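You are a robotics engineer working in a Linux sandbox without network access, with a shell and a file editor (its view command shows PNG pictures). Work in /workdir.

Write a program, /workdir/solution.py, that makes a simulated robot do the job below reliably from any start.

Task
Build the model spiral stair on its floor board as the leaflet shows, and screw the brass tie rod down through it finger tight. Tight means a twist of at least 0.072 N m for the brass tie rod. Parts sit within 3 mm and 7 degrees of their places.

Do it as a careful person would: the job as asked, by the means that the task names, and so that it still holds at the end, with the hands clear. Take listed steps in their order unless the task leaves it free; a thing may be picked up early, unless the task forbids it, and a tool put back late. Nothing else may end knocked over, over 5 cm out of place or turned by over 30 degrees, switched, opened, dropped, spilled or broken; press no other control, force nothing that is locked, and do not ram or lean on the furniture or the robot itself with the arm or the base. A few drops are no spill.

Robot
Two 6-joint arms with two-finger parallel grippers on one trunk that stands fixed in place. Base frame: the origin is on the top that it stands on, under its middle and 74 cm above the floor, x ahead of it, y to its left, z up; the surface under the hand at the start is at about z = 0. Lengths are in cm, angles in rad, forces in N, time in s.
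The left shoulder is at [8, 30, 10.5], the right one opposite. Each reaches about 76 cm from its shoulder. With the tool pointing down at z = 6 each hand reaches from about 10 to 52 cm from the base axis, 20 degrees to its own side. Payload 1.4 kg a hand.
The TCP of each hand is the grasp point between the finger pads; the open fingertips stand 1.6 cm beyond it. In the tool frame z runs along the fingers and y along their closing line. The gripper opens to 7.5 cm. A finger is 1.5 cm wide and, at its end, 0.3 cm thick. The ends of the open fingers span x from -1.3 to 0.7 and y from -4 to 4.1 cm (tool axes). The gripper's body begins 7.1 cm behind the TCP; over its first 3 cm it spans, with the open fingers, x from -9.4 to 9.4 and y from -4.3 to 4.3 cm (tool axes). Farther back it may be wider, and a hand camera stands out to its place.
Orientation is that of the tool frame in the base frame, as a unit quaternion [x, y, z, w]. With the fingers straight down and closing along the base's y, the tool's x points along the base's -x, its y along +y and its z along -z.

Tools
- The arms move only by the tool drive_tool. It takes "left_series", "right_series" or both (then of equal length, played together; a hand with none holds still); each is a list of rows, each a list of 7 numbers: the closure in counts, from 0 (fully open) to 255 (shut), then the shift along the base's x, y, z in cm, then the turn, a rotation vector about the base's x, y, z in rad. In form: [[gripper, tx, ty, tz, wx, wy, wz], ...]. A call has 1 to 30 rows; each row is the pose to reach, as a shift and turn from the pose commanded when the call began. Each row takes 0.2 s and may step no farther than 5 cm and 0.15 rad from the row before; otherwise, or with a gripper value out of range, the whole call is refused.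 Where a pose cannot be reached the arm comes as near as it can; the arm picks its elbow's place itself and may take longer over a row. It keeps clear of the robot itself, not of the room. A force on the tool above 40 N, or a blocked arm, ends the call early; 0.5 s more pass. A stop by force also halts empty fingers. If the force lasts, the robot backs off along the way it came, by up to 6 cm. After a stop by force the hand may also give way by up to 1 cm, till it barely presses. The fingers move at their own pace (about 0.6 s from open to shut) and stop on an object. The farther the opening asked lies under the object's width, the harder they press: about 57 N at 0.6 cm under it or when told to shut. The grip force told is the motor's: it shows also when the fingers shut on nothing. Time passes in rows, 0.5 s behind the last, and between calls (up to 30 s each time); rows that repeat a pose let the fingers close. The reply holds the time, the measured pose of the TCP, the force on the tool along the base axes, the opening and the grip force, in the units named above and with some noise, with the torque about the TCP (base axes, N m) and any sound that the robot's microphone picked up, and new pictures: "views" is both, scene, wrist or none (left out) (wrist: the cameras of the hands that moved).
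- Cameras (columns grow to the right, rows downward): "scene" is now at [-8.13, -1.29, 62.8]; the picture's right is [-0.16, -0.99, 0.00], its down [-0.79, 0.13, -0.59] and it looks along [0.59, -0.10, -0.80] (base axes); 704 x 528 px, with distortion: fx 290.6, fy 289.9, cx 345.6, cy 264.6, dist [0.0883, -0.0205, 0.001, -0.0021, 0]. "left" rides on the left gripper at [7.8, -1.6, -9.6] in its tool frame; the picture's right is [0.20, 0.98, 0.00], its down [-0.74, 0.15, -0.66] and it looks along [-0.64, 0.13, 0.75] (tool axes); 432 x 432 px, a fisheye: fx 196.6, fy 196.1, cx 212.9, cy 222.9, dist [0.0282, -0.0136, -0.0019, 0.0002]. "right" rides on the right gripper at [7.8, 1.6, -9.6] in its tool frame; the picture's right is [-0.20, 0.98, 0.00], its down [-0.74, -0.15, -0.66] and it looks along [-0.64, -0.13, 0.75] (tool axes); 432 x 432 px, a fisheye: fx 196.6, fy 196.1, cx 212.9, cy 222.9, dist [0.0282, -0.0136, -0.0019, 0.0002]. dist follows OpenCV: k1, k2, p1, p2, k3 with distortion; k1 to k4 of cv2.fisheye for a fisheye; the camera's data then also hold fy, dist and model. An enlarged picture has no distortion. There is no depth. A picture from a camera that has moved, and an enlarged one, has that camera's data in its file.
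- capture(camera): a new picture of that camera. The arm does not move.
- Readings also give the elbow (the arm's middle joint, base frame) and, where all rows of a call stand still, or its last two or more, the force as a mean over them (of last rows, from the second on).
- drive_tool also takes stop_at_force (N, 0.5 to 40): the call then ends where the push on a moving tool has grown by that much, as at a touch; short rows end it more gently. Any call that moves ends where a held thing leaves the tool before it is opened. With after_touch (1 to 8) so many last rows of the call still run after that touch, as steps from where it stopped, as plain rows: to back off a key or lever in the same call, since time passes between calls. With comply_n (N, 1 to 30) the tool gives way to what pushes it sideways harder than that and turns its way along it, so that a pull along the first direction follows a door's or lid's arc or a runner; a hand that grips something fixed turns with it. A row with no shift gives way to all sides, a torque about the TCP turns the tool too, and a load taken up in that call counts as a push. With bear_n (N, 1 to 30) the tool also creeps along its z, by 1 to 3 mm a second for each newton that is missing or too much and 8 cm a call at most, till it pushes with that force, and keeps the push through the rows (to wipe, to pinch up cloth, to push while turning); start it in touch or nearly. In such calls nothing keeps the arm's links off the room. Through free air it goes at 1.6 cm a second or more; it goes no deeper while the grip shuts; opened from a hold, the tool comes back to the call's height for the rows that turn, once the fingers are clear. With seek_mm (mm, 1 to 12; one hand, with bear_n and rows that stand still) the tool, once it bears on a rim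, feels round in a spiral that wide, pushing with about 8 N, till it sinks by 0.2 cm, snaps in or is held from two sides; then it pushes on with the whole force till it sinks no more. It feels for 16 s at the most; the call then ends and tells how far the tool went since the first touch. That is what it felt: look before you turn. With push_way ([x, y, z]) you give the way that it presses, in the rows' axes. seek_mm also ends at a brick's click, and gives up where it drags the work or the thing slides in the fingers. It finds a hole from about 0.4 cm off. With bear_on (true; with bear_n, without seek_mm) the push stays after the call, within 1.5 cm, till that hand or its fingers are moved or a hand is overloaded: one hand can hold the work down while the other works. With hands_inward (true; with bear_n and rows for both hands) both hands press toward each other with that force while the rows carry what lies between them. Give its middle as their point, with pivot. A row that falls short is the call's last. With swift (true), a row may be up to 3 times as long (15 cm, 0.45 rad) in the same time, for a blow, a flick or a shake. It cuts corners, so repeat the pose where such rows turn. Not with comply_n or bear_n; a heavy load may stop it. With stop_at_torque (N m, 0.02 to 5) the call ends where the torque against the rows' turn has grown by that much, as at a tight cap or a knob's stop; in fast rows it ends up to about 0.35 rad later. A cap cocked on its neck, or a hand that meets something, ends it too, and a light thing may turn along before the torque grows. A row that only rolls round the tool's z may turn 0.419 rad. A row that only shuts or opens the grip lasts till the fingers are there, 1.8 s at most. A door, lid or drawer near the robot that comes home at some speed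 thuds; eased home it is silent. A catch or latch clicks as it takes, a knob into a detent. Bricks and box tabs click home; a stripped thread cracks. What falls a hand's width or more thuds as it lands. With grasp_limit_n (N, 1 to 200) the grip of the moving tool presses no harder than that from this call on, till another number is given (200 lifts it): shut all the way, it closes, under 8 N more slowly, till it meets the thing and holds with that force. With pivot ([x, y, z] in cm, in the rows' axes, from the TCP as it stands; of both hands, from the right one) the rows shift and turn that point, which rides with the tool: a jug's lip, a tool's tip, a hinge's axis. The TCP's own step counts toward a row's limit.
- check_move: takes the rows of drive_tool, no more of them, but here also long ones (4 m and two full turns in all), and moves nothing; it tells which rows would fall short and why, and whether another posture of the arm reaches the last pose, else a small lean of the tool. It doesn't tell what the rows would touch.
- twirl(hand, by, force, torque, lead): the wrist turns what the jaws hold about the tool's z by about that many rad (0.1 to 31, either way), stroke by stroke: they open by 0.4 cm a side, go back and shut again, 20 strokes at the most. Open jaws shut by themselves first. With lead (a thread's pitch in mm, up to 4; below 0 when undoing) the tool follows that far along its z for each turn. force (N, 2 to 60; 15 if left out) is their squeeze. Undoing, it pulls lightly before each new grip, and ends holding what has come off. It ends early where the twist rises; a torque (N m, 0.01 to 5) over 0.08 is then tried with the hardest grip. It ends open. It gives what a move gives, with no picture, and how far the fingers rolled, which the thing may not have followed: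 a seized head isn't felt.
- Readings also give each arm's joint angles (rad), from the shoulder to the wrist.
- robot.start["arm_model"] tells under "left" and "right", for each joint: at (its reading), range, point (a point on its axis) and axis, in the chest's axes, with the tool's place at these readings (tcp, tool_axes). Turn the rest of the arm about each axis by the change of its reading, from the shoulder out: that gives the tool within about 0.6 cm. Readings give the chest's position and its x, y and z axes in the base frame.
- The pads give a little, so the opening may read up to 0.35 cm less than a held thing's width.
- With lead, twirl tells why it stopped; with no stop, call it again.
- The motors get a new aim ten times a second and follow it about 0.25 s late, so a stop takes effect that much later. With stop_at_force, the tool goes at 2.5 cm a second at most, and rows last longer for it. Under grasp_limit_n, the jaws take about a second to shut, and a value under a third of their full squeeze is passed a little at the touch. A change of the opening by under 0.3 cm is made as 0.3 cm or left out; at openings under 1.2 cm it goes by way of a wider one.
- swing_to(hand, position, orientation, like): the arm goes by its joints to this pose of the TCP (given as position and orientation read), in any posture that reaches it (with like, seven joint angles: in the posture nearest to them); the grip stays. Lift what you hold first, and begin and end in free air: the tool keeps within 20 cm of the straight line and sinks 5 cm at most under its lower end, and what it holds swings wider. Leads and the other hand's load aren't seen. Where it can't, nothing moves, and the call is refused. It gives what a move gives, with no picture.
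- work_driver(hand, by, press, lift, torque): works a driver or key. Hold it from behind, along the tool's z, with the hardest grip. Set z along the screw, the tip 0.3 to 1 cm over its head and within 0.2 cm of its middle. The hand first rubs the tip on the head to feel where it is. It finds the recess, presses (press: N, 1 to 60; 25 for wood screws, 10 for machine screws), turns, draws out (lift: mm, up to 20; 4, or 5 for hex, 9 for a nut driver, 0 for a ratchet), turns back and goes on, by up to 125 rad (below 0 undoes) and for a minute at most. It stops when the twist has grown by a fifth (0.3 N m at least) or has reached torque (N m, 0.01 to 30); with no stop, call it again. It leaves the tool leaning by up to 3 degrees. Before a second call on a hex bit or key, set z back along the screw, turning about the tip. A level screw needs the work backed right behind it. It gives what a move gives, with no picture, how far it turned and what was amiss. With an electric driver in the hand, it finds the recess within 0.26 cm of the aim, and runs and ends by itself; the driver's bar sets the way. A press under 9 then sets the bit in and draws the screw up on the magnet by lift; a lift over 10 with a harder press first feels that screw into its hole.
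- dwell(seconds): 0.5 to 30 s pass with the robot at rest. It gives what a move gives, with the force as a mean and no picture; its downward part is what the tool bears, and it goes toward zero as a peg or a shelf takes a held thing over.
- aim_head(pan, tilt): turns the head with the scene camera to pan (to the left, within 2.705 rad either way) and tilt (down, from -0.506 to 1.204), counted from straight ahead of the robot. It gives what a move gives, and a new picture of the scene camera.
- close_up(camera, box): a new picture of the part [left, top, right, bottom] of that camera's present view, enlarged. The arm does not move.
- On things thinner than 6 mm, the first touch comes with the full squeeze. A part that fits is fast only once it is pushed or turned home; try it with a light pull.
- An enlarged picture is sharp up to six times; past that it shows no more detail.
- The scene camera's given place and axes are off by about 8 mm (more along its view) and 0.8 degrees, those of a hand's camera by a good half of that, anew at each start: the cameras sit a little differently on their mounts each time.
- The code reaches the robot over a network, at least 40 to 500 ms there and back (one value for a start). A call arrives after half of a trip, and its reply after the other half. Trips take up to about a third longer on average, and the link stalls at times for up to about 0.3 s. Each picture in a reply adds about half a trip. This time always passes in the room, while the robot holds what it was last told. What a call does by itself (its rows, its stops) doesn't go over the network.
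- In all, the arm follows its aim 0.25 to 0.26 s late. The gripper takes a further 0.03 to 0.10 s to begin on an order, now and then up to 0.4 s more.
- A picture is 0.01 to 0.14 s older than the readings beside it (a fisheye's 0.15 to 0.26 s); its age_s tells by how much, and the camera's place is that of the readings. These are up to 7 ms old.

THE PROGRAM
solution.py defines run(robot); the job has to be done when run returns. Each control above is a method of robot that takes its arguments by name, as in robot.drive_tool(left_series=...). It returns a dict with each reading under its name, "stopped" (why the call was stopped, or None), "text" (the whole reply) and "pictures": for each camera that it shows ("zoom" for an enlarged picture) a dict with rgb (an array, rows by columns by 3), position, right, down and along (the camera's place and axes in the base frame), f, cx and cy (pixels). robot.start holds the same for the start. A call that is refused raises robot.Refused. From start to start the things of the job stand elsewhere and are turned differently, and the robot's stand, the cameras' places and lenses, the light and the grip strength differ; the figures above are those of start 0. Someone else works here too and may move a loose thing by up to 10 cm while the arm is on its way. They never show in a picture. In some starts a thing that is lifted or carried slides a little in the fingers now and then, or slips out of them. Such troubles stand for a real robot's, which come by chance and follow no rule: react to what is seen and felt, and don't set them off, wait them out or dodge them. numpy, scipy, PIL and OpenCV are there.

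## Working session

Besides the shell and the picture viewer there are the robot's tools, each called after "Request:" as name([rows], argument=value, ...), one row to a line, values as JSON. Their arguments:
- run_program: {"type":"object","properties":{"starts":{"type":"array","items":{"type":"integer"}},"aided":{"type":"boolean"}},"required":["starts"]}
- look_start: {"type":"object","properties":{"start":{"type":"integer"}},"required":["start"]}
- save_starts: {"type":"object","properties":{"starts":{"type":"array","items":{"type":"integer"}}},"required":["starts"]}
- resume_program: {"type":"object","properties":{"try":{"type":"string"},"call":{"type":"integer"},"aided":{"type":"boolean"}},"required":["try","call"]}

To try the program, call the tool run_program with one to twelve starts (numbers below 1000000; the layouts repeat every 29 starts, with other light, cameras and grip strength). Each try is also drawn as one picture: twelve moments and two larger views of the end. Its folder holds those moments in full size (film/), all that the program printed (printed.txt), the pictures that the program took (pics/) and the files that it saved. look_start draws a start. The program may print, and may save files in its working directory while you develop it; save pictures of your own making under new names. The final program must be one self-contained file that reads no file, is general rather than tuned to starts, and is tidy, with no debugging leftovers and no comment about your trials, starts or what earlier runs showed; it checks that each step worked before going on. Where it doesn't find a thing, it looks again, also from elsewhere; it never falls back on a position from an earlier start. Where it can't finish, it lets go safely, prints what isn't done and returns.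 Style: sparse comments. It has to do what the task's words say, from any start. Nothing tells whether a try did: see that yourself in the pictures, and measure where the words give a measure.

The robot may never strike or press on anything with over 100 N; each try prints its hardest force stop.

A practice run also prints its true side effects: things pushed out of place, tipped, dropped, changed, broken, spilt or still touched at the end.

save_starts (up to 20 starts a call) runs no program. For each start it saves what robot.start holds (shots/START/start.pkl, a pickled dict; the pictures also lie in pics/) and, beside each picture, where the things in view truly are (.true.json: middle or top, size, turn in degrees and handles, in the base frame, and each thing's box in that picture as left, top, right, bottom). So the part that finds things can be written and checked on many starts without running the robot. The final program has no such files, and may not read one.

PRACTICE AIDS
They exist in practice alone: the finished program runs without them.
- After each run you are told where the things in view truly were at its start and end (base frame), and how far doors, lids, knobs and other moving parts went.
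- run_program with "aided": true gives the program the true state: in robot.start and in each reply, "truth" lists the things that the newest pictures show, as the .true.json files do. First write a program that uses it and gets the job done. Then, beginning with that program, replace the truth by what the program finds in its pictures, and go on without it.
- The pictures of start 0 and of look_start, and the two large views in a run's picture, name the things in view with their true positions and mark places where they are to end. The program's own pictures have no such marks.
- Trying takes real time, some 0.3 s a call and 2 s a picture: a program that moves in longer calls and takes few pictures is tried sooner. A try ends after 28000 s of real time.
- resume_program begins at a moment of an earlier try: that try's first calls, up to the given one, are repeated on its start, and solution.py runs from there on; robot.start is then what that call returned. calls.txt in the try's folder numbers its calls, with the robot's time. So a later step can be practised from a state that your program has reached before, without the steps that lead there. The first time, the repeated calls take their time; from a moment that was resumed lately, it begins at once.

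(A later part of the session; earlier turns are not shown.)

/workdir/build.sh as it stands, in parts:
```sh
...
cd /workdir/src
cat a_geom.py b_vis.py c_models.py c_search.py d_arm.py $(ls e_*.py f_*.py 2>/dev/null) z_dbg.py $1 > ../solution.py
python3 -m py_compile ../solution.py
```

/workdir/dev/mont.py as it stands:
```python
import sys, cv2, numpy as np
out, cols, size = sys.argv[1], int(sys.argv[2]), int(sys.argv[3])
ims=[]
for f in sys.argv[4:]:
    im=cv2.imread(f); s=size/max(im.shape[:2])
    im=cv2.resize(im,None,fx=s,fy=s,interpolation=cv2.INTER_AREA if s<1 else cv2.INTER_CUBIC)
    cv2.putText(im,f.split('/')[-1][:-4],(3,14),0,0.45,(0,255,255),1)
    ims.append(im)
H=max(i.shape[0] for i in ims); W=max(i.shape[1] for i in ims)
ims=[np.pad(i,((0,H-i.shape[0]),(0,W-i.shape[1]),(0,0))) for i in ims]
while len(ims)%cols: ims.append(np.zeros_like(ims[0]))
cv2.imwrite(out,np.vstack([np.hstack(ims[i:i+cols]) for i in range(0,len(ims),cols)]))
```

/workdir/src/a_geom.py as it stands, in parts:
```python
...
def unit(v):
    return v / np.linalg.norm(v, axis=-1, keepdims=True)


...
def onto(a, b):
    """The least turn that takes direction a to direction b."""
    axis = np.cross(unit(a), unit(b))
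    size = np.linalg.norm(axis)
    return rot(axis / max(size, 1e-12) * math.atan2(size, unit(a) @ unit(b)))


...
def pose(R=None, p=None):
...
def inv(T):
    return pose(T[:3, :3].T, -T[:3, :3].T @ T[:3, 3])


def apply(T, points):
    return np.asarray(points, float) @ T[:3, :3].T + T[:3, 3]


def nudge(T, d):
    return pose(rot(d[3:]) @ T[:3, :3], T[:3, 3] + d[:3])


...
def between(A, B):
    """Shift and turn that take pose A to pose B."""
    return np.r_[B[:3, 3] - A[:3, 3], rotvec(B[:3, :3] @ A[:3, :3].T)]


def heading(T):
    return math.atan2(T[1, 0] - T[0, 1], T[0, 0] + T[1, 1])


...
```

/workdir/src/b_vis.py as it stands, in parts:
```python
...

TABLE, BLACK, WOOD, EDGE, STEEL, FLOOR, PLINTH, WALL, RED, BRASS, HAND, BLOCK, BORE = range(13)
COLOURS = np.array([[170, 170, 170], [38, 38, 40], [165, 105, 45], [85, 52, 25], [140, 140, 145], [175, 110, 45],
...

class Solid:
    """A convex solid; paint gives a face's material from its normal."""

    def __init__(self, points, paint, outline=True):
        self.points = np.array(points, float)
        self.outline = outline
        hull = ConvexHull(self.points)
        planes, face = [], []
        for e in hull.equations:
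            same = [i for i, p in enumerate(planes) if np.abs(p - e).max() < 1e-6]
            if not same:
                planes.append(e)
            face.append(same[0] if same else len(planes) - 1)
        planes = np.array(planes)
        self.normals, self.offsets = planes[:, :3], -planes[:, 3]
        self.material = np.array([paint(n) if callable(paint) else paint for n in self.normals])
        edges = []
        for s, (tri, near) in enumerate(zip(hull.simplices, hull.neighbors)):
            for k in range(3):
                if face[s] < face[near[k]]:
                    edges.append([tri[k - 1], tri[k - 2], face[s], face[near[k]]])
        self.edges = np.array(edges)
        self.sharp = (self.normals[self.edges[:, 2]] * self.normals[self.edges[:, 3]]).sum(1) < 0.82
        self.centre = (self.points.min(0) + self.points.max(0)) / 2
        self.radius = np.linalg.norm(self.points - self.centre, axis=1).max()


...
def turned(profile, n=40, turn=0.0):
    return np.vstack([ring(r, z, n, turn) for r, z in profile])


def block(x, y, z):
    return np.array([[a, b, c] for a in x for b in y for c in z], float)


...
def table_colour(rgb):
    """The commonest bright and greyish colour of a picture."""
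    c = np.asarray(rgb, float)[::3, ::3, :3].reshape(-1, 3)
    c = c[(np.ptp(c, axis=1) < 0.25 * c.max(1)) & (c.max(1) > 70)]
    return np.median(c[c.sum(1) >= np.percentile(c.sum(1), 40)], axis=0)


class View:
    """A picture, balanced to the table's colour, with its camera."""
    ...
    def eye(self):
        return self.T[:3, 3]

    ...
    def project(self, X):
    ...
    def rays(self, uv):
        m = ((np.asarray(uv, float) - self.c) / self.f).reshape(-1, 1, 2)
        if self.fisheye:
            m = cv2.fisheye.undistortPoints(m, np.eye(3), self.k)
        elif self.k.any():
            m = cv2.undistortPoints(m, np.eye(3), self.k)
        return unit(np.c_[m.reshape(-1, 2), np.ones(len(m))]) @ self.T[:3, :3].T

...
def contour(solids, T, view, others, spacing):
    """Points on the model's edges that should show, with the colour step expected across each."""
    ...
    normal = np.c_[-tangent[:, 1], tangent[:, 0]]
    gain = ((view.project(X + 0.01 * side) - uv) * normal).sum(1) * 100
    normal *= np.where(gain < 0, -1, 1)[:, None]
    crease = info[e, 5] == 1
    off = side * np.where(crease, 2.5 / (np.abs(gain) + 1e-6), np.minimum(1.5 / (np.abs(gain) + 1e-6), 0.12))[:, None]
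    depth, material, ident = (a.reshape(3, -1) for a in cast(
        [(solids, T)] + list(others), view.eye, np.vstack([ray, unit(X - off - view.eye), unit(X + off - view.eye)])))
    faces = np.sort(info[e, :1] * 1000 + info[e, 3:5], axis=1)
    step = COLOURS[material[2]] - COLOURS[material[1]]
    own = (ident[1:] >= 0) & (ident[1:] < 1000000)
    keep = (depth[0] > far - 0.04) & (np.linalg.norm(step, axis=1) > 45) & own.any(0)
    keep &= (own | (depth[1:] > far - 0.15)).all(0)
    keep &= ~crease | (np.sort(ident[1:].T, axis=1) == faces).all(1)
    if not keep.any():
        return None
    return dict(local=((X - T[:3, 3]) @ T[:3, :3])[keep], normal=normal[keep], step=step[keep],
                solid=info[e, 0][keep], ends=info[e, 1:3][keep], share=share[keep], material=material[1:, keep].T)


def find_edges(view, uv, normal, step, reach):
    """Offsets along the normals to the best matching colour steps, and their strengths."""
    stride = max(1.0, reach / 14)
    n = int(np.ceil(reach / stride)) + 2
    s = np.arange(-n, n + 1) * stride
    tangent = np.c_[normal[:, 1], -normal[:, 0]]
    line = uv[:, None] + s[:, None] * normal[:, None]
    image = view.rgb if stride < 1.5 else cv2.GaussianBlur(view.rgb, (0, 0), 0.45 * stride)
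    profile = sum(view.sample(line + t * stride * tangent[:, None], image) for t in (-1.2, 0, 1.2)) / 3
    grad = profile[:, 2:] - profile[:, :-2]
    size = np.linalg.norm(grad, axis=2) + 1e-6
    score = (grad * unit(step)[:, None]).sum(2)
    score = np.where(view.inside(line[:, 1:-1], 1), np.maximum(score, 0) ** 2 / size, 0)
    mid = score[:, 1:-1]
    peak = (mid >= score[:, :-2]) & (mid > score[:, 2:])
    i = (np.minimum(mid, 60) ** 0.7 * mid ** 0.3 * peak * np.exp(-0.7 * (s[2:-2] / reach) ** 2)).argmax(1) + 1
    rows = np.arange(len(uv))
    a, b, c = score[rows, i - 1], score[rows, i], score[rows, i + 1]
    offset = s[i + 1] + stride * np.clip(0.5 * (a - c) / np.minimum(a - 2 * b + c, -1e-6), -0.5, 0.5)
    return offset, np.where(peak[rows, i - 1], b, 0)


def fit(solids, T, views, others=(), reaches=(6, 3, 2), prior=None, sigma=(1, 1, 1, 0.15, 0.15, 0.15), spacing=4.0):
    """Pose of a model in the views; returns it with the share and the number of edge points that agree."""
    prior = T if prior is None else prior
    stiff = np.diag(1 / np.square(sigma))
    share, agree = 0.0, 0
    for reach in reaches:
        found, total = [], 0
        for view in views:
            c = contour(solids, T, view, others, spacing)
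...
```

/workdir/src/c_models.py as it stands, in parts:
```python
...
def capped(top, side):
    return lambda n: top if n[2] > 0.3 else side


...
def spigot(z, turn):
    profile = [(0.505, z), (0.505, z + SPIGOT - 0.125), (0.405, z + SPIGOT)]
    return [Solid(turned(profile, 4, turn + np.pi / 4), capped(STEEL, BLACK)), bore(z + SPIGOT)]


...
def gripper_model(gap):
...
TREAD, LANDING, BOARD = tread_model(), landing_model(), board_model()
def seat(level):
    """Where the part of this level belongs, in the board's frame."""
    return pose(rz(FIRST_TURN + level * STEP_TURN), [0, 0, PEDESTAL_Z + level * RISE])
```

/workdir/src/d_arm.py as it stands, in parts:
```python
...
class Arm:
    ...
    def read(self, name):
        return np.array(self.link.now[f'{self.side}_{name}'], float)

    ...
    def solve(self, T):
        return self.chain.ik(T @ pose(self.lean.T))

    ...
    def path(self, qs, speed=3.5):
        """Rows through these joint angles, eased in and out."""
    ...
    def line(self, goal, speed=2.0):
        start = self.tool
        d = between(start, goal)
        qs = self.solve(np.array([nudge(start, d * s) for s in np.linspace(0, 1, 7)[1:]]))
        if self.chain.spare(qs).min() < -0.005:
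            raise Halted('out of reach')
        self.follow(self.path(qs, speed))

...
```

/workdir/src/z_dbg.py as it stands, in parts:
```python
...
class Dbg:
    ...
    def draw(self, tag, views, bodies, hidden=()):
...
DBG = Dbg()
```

View /tmp/m.png

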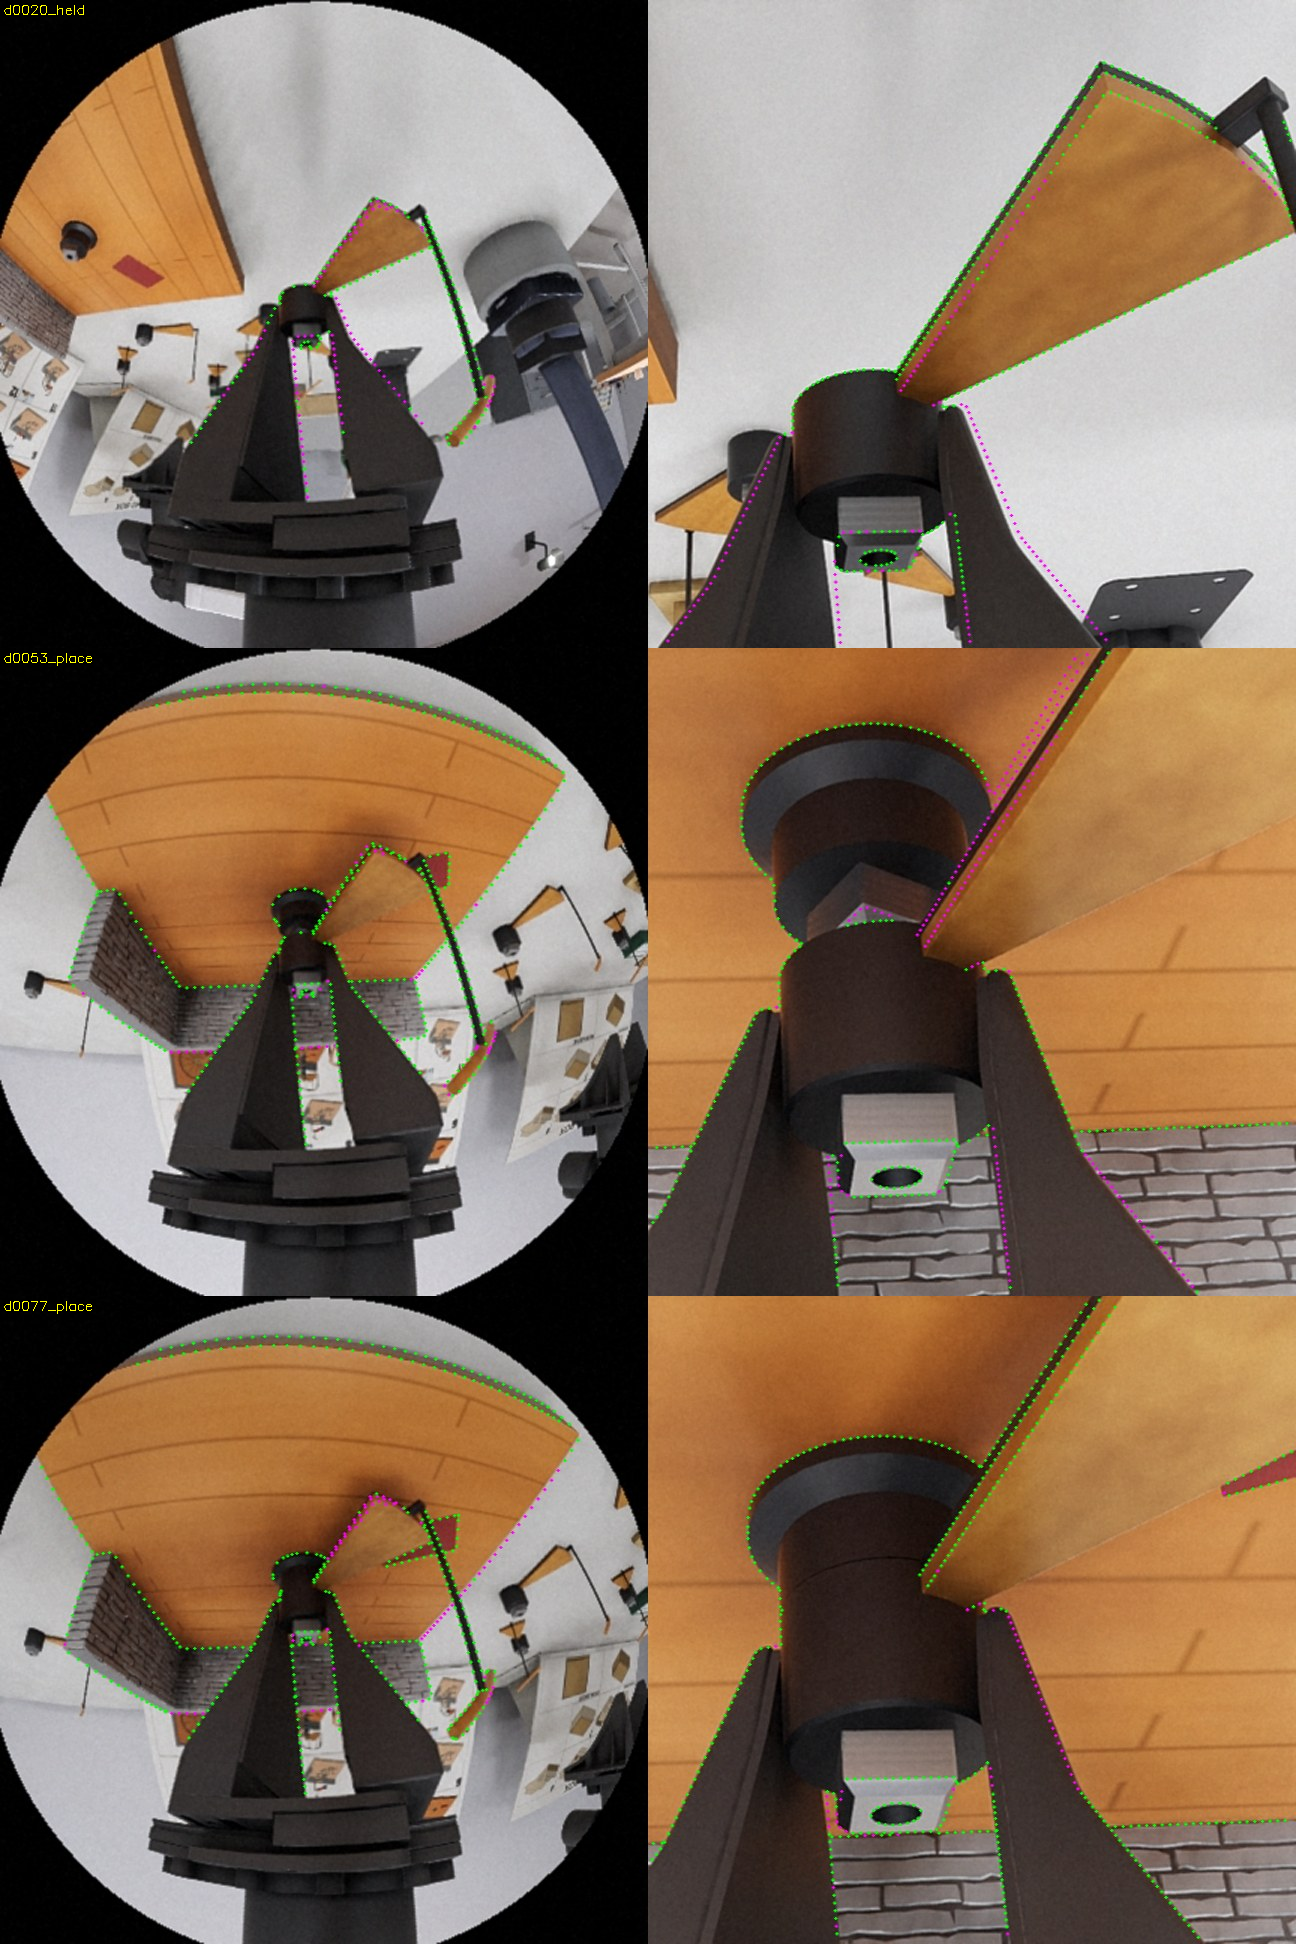

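```bash
cd /workdir/src && python3 - <<'E'
p='b_vis.py'; s=open(p).read()
i=s.index('TABLE, BLACK'); j=s.index('class Solid')
s=s[:i]+'''TABLE, BLACK, WOOD, EDGE, STEEL, SHINY, FLOOR, PLINTH, WALL, RED, BRASS, HAND, BLOCK, BORE = range(14)
COLOURS = np.array([[170, 170, 170], [38, 36, 36], [160, 105, 45], [130, 78, 28], [135, 135, 138], [0, 0, 0],
                    [170, 105, 42], [70, 38, 15], [110, 105, 105], [135, 45, 50], [135, 100, 25], [42, 42, 42],
                    [165, 135, 85], [15, 15, 15]], float)


'''+s[j:]
s=s.replace('''    step = COLOURS[material[2]] - COLOURS[material[1]]
''','''    step = COLOURS[material[2]] - COLOURS[material[1]]
    step[(material[1:] == SHINY).any(0)] = np.nan
''')
s=s.replace('''(np.linalg.norm(step, axis=1) > 45) & own.any(0)''','''~(np.linalg.norm(step, axis=1) < 48) & own.any(0)''')
s=s.replace('''    score = (grad * unit(step)[:, None]).sum(2)
''','''    score = np.where(np.isnan(step[:, :1]), 0.6 * size, (grad * unit(step)[:, None]).sum(2))
''')
i=s.index('def fit(')
s=s[:i]+'''def fit(solids, T, views, others=(), reach=0.4, prior=None, sigma=(1, 1, 1, 0.15, 0.15, 0.15)):
    """Pose of a model in the views, searched from reach cm down; also the share and number of agreeing edge points."""
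    prior = T if prior is None else prior
    stiff = np.diag(1 / np.square(sigma))
    middle = apply(T, np.mean([s.centre for s in solids], axis=0))
    density = [view.f[0] / max(np.linalg.norm(middle - view.eye), 8.0) for view in views]
    finest = 2.2 / max(density)
    share, agree = 0.0, 0
    for span in np.geomspace(max(reach, finest), finest, 2 + max(0, int(math.log(reach / finest) / 0.6))):
        found, total = [], 0
        for view, per_cm in zip(views, density):
            c = contour(solids, T, view, others, np.clip(per_cm / 10, 2, 5))
            if c:
                pixels = np.clip(span * per_cm, 2.2, 36)
                uv = view.project(apply(T, c['local']))
                offset, strength = find_edges(view, uv, c['normal'], c['step'], pixels)
                sure = ~np.isnan(c['step'][:, 0])
                weight = np.clip((strength - 5) / 20, 0, 1) * np.where(sure, 1, 0.5 * (span < 0.1))
                found.append((view, c['local'], c['normal'], uv + offset[:, None] * c['normal'], weight, sure,
                              np.geomspace(pixels * 0.7, max(0.6, pixels * 0.15), 5), max(1.2, 0.025 * per_cm)))
                total += sure.sum()
        if total < 8:
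            return T, 0.0, 0
        for k in range(5):
            H, g = stiff.copy(), stiff @ between(T, prior)
            agree = 0
            for view, local, normal, target, weight, sure, scales, close in found:
                lever = local @ T[:3, :3].T
                uv = view.project(lever + T[:3, 3] + np.vstack([np.zeros(3), np.eye(3) * 1e-3])[:, None])
                G = ((uv[1:] - uv[0]) * normal).sum(2).T * 1e3
                J = np.c_[G, np.cross(lever, G)]
                r = ((target - uv[0]) * normal).sum(1)
                w = weight / (1 + (r / scales[k]) ** 2) ** 2 / (4 * scales[k] ** 2)
                H += (J.T * w) @ J
                g += J.T @ (w * r)
                agree += int(((np.abs(r) < close) & (weight > 0.1) & sure).sum())
            T = nudge(T, np.linalg.solve(H, g))
        share = agree / total
    return T, share, agree
'''
open(p,'w').write(s)
p='c_models.py'; s=open(p).read()
s=s.replace("capped(STEEL, BLACK)","capped(STEEL, SHINY)"); open(p,'w').write(s)
E
cat > /workdir/dev/lib.py <<'E'
import glob,os
for f in ['a_geom.py','b_vis.py','c_models.py','c_search.py','d_arm.py']+sorted(os.path.basename(x) for x in glob.glob('/workdir/src/[ef]_*.py'))+['z_dbg.py']: exec(compile(open('/workdir/src/'+f).read(),f,'exec'))
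def unpack(d):
    v=View.__new__(View); v.__dict__.update(d); v.rgb=cv2.imdecode(d['rgb'],1).astype(np.float32); return v
def load(run):
    log,data=pickle.load(open(glob.glob(f'/workdir/runs/{run}*/data.pkl')[0],'rb'))
    return log,[(t,n,[unpack(v) for v in vs],i) for t,n,vs,i in data]
def show(T): return np.r_[T[:3, 3], np.degrees([heading(T), math.atan2(T[0, 2], T[2, 2]), math.atan2(T[1, 2], T[2, 2])])]
U=np.array([10,10,10,57.3,57.3,57.3])
os.makedirs('/tmp/w',exist_ok=True); os.chdir('/tmp/w')
E
cat > /workdir/dev/t.py <<'E'
exec(open('/workdir/dev/lib.py').read())
log,data=load('007')
L0=data[-1][3]['L']
rng=np.random.default_rng(0)
for t,n,vs,i in data:
    g=[(gripper_model(2.0),np.eye(4))]
    t0=time.time()
    L,s,a=fit(TREAD,L0,vs,g+[(BOARD,i['B'])],0.2)
    B,s2,a2=fit(BOARD,i['B'],vs,g+[(TREAD,L)],0.2)
    print(n,between(L0,L)*U,round(s,2),a,'rel',show(inv(B@seat(0))@L),round(s2,2),round(time.time()-t0,2))
    DBG.n=n; DBG.draw('p',vs,[(TREAD,L),(BOARD,B)],g)
    for r,d in ((0.3,0.1),(0.6,0.25),(1.0,0.4)):
        ok=0
        for k in range(6):
            M,s,a=fit(TREAD,nudge(L,rng.normal(size=6)*[d,d*.3,d,d/5,d/5,d/5]),vs,g+[(BOARD,i['B'])],r)
            ok+=np.abs(between(L,M)*U).max()<0.3
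            if np.abs(between(L,M)*U).max()>=0.3: print('      bad',r,between(L,M)*U,round(s,2),a)
E
python3 /workdir/dev/t.py
```

```text
32 [ 0.26  0.1   0.25 -0.34  0.57  0.17] 0.8 350 rel [ 0.05 -0.04  1.97  0.32  0.01  0.15] 0.9 0.13
      bad 1.0 [-1.19  0.58  4.14 -0.55 -2.82  1.37] 0.59 259
43 [-0.24 -0.04  0.26 -0.24  0.53  0.09] 0.82 326 rel [-0.19  0.03  0.8  -1.48 -0.04  0.53] 0.86 0.12
      bad 0.6 [ 2.35  1.52 -2.07 -8.78 -0.43  1.02] 0.47 198
      bad 0.6 [-1.07 -0.34  0.28 -2.19 -8.07  2.97] 0.67 285
      bad 1.0 [ -1.28  -0.45   0.17  -3.34 -11.34   4.08] 0.64 273
      bad 1.0 [-1.1  -1.28 -0.49 13.46 -8.38  3.63] 0.44 152
53 [-0.23 -0.21  0.29 -0.25  0.44  0.21] 0.8 320 rel [-0.01 -0.04  0.9  -1.39 -0.66  0.67] 0.89 0.12
      bad 1.0 [ 1.64 -0.99 -7.42  0.14  2.43 -1.84] 0.54 255
      bad 1.0 [  3.47   3.24  -1.45 -20.1   -5.9    4.84] 0.42 175
      bad 1.0 [-2.12  0.9   6.02 -2.25 -8.02  3.01] 0.56 215
59 [ 0.11  0.02  0.18 -0.19  0.61  0.1 ] 0.8 316 rel [ 0.07 -0.11  0.62 -0.98 -0.97  0.33] 0.89 0.12
      bad 1.0 [-7.7   2.56 -3.88 -0.75 -1.09 -0.4 ] 0.34 157
65 [ 0.22  0.38  0.38 -0.12  0.8   0.01] 0.8 319 rel [-0.04 -0.03  0.27 -1.53 -1.   -0.41] 0.9 0.12
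      bad 0.6 [ 1.17 -1.01 -4.92  0.24  0.95 -0.4 ] 0.59 254
      bad 0.6 [ -1.19  -0.1    0.26  -3.29 -10.23   3.16] 0.64 254
      bad 0.6 [-1.12 -0.32  0.36 -2.71 -9.4   3.42] 0.66 276
71 [ 0.17  0.04  0.29 -0.15  0.62  0.05] 0.8 320 rel [-0.04 -0.03  0.29 -1.27 -0.74 -0.01] 0.86 0.11
      bad 1.0 [ -1.17  -0.09   0.05  -3.39 -10.39   3.07] 0.62 252
      bad 1.0 [ 2.56  1.6  -2.34 -9.76 -1.07  1.44] 0.46 205
      bad 1.0 [-1.72  0.62  4.47 -1.94 -7.01  2.67] 0.58 224
      bad 1.0 [  3.43   2.01  -3.15 -10.24   0.72   0.8 ] 0.44 192
77 [ 0.01  0.02  0.03 -0.    0.05  0.  ] 0.8 333 rel [-0.04 -0.02 -0.02 -1.9  -0.64 -0.19] 0.9 0.12
      bad 1.0 [ 2.7   1.43 -2.4  -5.53  2.1  -0.36] 0.44 200
```

```bash
cat > /workdir/dev/t.py <<'E'
exec(open('/workdir/dev/lib.py').read())
L,S=pickle.load(open('/workdir/runs/006_start0/data.pkl','rb'))
ims=[]
for p in [s for s in S if s['tag']=='gripper'][1:]:
    v=View(p,np.array([170,170,170.])); st=p['state']
    T=pose(Rotation.from_quat(st['right_orientation']).as_matrix(),st['right_position'])
    im=np.ascontiguousarray(np.clip(v.rgb[:,:,::-1]*1.6,0,255)).astype(np.uint8)
    if v.fisheye: k=2; im=cv2.resize(im,None,fx=2,fy=2)
    else: k=1
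    for b,col in ((block([0.9,9.4],[-0.5,3.3],[-12,-7.6]),(0,255,0)),(block([-9.4,.9],[-4.5,4.5],[-10.1,-6.3]),(255,0,0)),(block([-1,.4],[-1.8,1.8],[0,1.6]),(0,0,255))):
        uv=v.project(apply(T,b))*k
        for i in range(8):
            for j in (1,2,4):
                if not i&j: cv2.line(im,tuple(uv[i].astype(int)),tuple(uv[i|j].astype(int)),col,1)
    ims.append(im)
H=max(i.shape[0] for i in ims)
cv2.imwrite('/tmp/m.png',np.hstack([np.pad(i,((0,H-i.shape[0]),(0,0),(0,0))) for i in ims]))
E
python3 /workdir/dev/t.py
```

```text
(no output)
```

View /tmp/m.png

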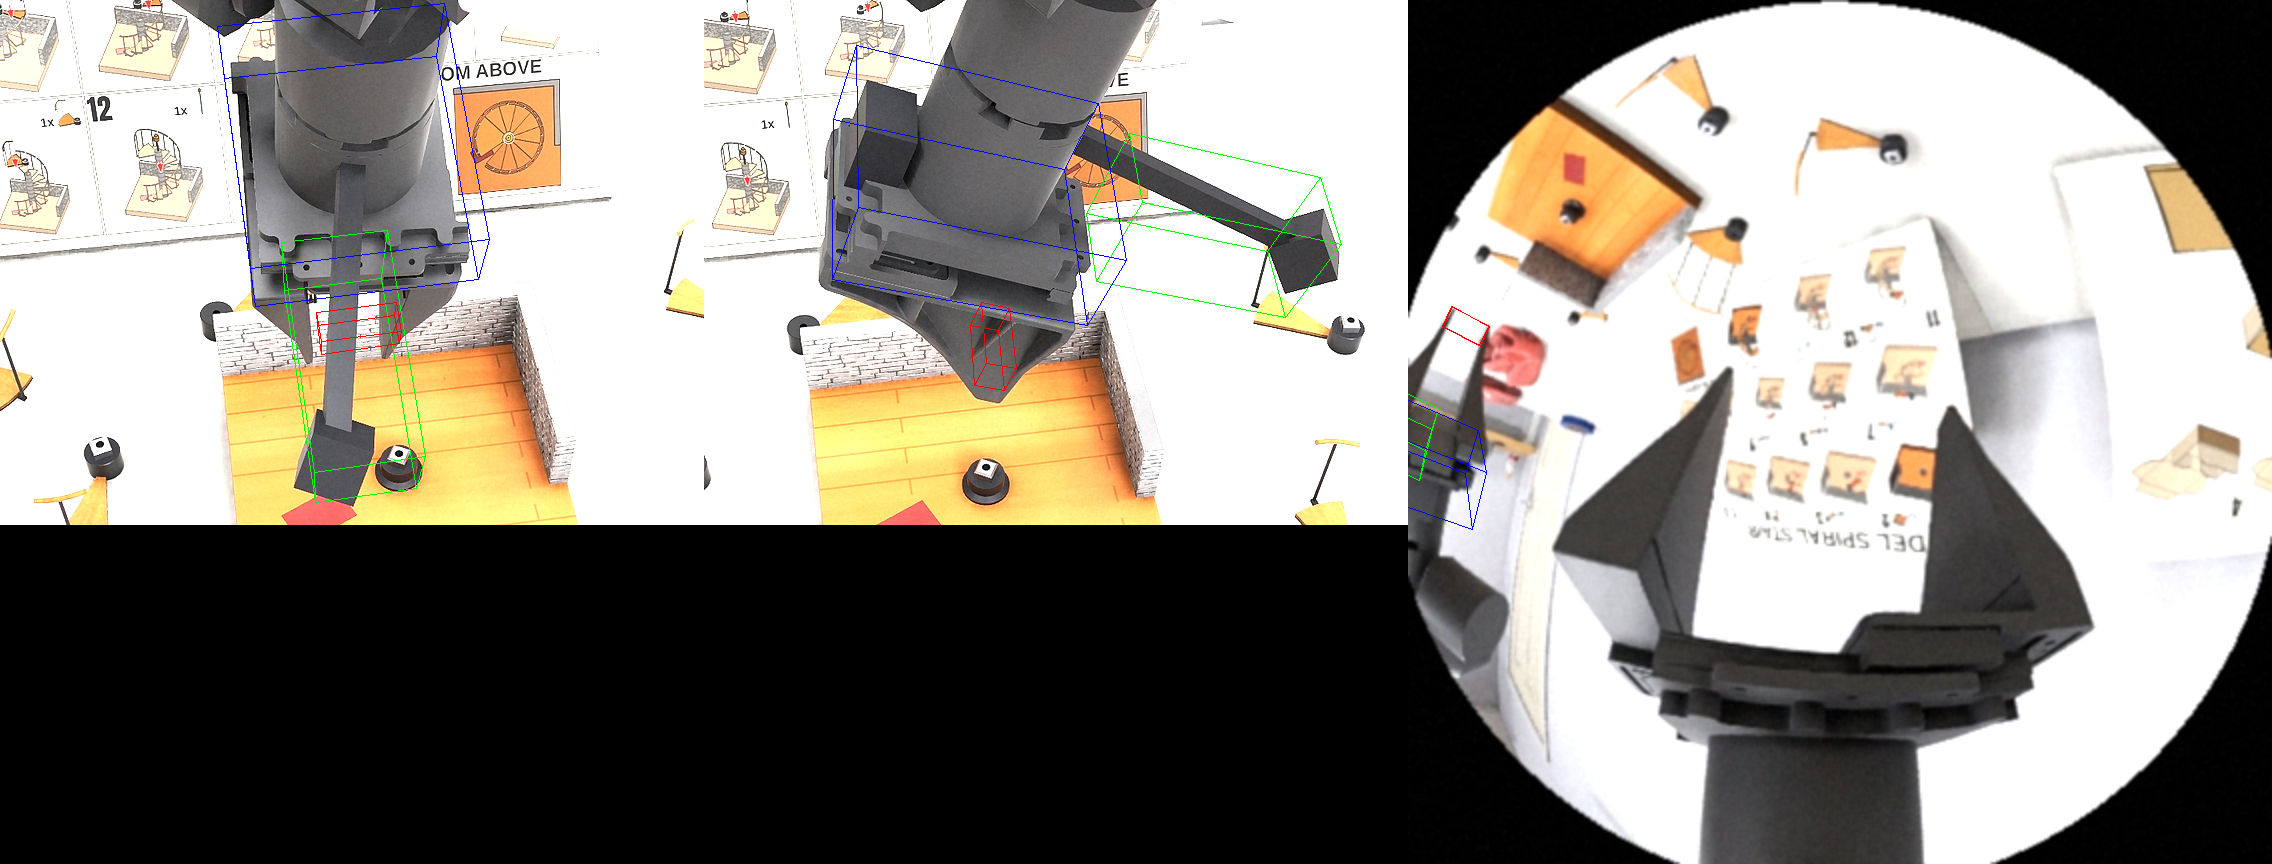

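```bash
cd /workdir/runs; ls 005_start0/pics | tail -12; cd 005_start0/pics; python3 /workdir/dev/mont.py /tmp/m.png 3 500 $(ls *.png | tail -5) ; cd /workdir; python3 - <<'E'
import cv2,numpy as np
a=cv2.imread('/tmp/m.png'); 
im=cv2.imread('shots/7/pics/000_scene.png')[220:320,170:270]
a[500:1000,1000:1500]=cv2.resize(im,(500,500),interpolation=cv2.INTER_CUBIC)
cv2.imwrite('/tmp/m.png',a)
E
```

```text
097_zoom.json
097_zoom.png
103_left.json
103_left.png
104_zoom.json
104_zoom.png
105_zoom.json
105_zoom.png
108_left.json
108_left.png
109_zoom.json
109_zoom.png
```

View /tmp/m.png

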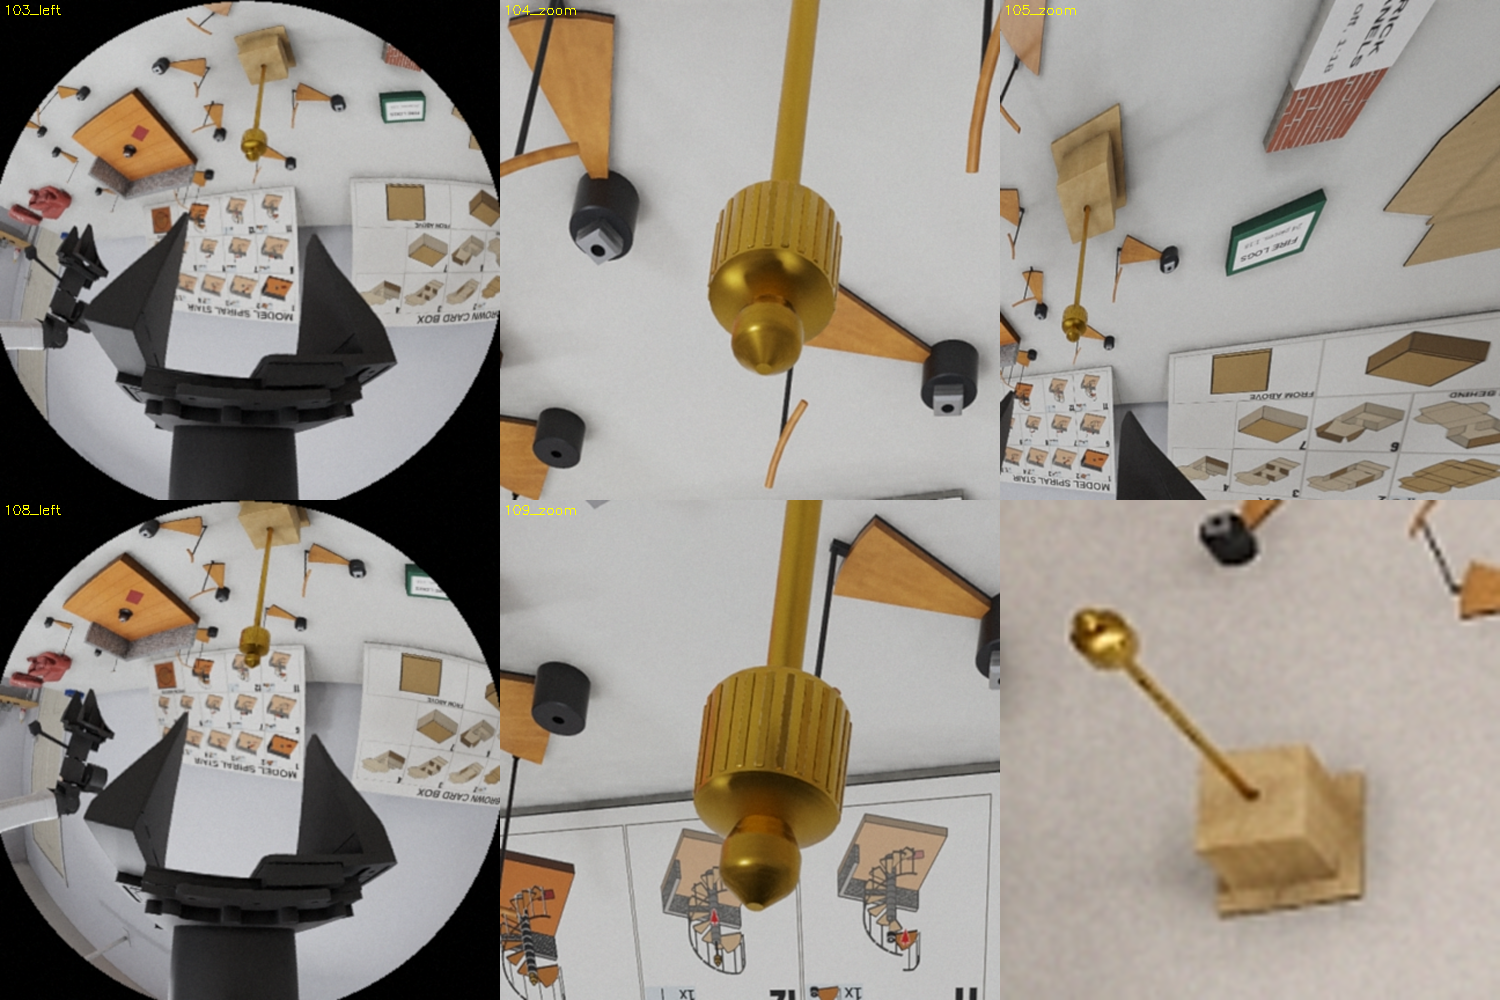

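```bash
cd /workdir/src && cat > /workdir/dev/t.py <<'E'
exec(open('/workdir/dev/lib.py').read())
L,S=pickle.load(open('/workdir/runs/005_start0/data.pkl','rb'))
st=pickle.load(open('/workdir/shots/0/start.pkl','rb'))
white=table_colour(st['pictures']['left']['rgb'])
S=[s for s in S if s['cam']=='left']
vs=[View(p,white) for p in S]
def rod_model(P):
    return [Solid(turned([(P['rs'],0),(P['rs'],P['z0'])],16),BRASS),
            Solid(turned([(P['rk']-.05,P['z0']),(P['rk'],P['z0']+.05),(P['rk'],P['z1']),(0.27,P['z2'])],24),BRASS),
            Solid(turned([(0.27,P['f0']),(P['rf']*.97,P['f1']-0.12),(P['rf']*.97,P['f1']+0.12),(P['r2'],P['f2']),(0.06,P['zt'])],24),BRASS)]
def blk(P):
    return [Solid(block([-P['a'],P['a']],[-P['b'],P['b']],[0.5,P['h']]),BLOCK),Solid(block([-P['c'],P['c']],[-P['d'],P['d']],[0,P['t']]),BLOCK)]
def calibrate(make,P,names,groups,reaches,psig=0.3):
    P=dict(P);P00=dict(P)
    for reach in reaches:
        Sd=make(P);D=[]
        for nme in names:
            Q=dict(P);Q[nme]+=1e-4;D.append([(b.points-a.points)/1e-4 for a,b in zip(Sd,make(Q))])
        obs=[]
        for gi,g in enumerate(groups):
            T,views,others=g
            for view in views:
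                c=contour(Sd,T,view,others,3)
                if not c: continue
                arm=c['local']@T[:3,:3].T; uv=view.project(arm+T[:3,3])
                off,stg=find_edges(view,uv,c['normal'],c['step'],reach)
                G=np.stack([((view.project(arm+T[:3,3]+d)-uv)*c['normal']).sum(1) for d in np.eye(3)*1e-3],1)*1e3
                J=np.zeros((len(uv),len(names)+6*len(groups)));J[:,len(names)+6*gi:len(names)+6*gi+6]=np.c_[G,np.cross(arm,G)]
                GL=G@T[:3,:3]
                for k,d in enumerate(D):
                    J[:,k]=(GL*np.array([d[s][e[0]]*(1-u[0])+d[s][e[1]]*u[0] for s,e,u in zip(c['solid'],c['ends'],c['share'])])).sum(1)
                obs.append((J,off,np.clip((stg-5)/20,0,1)*~np.isnan(c['step'][:,0])))
        J,r,w0=(np.concatenate(x) for x in zip(*obs)); x=np.zeros(J.shape[1])
        pr=np.r_[np.full(len(names),1/psig**2),np.tile([1,1,1,30,30,30],len(groups))]
        x0=np.r_[[P00[n]-P[n] for n in names],np.zeros(6*len(groups))]
        for scale in np.geomspace(reach*0.7,max(0.6,reach*0.2),6):
            w=w0/(1+((r-J@x)/scale)**2)**2/(4*scale**2);H=(J.T*w)@J+np.diag(pr);x=np.linalg.solve(H,J.T@(w*r)+pr*x0)
        for k,n in enumerate(names):P[n]+=x[k]
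        for gi,g in enumerate(groups):g[0]=nudge(g[0],x[len(names)+6*gi:][:6])
    res=r-J@x; sd=np.sqrt(np.diag(np.linalg.inv(H)))
    print('inl',np.mean((np.abs(res)<1.3)&(w0>.1)).round(3),', '.join(f'{n}={P[n]:.3f}(±{s:.3f})' for n,s in zip(names,sd)))
    return P
import inspect
open('/workdir/dev/cal2.py','w').write(open('/workdir/dev/t.py').read().split('def calibrate',1)[1].split('import inspect')[0].join(['def calibrate','']))
K=dict(rs=.19,rk=.8,z0=15.7,z1=16.75,z2=16.95,f0=17.1,f1=17.45,rf=.43,r2=.3,f2=17.78,zt=18.0)
Bk=dict(a=2,b=2,h=5.5,c=3,d=3,t=.5)
def aim(T,view,X,uv):
    R=onto(apply(T,X)-view.eye,view.rays([uv])[0]); return pose(R@T[:3,:3],R@(T[:3,3]-view.eye)+view.eye)
groups=[];gb=[]
for idx,uv in (((0,1,2),(254*.864,143*.864)),((3,4),(255*.864,141*.864))):
    V=[vs[i] for i in idx]
    T=aim(pose(None,[25.4,19.1,.6]),V[0],[0,0,16.6],uv)
    T,s,a=fit(rod_model(K),T,V,[],1.0); print(show(T),s,a)
    groups.append([T,V,[]])
    Tb,s,a=fit(blk(Bk),pose(T[:3,:3],T[:3,3]-[0,0,.6]),V,[(rod_model(K),T)],0.8); print(show(Tb),s,a); gb.append([Tb,V,[]])
Bk=calibrate(blk,Bk,list(Bk),gb[:1],(8,5,3,2))
for g,b in zip(groups,gb): g[2]=[(blk(Bk),b[0])]
K=calibrate(rod_model,K,[k for k in K if k not in('rk','z0')],groups,(8,5,3,2))
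print(show(groups[0][0]),show(gb[0][0]))
DBG.draw('rod',groups[0][1],[(rod_model(K),groups[0][0]),(blk(Bk),gb[0][0])])
E
python3 /workdir/dev/t.py; ls /tmp/w | head -3
```

```text
[26.38 18.69  1.07  1.03 -3.34  2.3 ] 0.8613861386138614 261
[26.34 18.71 -0.62  0.9  -5.03  2.11] 0.9139072847682119 138
[25.77 18.67  1.08  2.78 -1.43  2.29] 0.7651515151515151 202
[25.85 18.47 -0.27  0.8  -1.38  3.34] 1.0 49
inl 0.981 a=2.034(±0.099), b=2.060(±0.080), h=5.487(±0.280), c=2.900(±0.104), d=2.969(±0.092), t=0.505(±0.280)
inl 0.969 rs=0.192(±0.002), z1=16.723(±0.012), z2=16.950(±0.300), f0=17.100(±0.300), f1=17.408(±0.015), rf=0.439(±0.004), r2=0.245(±0.197), f2=17.722(±0.202), zt=17.902(±0.019)
[26.39 18.7   1.16  1.41 -3.63  2.34] [26.35 18.7  -1.15  1.07 -2.16  1.09]
d0000_rod.jpg
d0032_p.jpg
d0043_p.jpg
```

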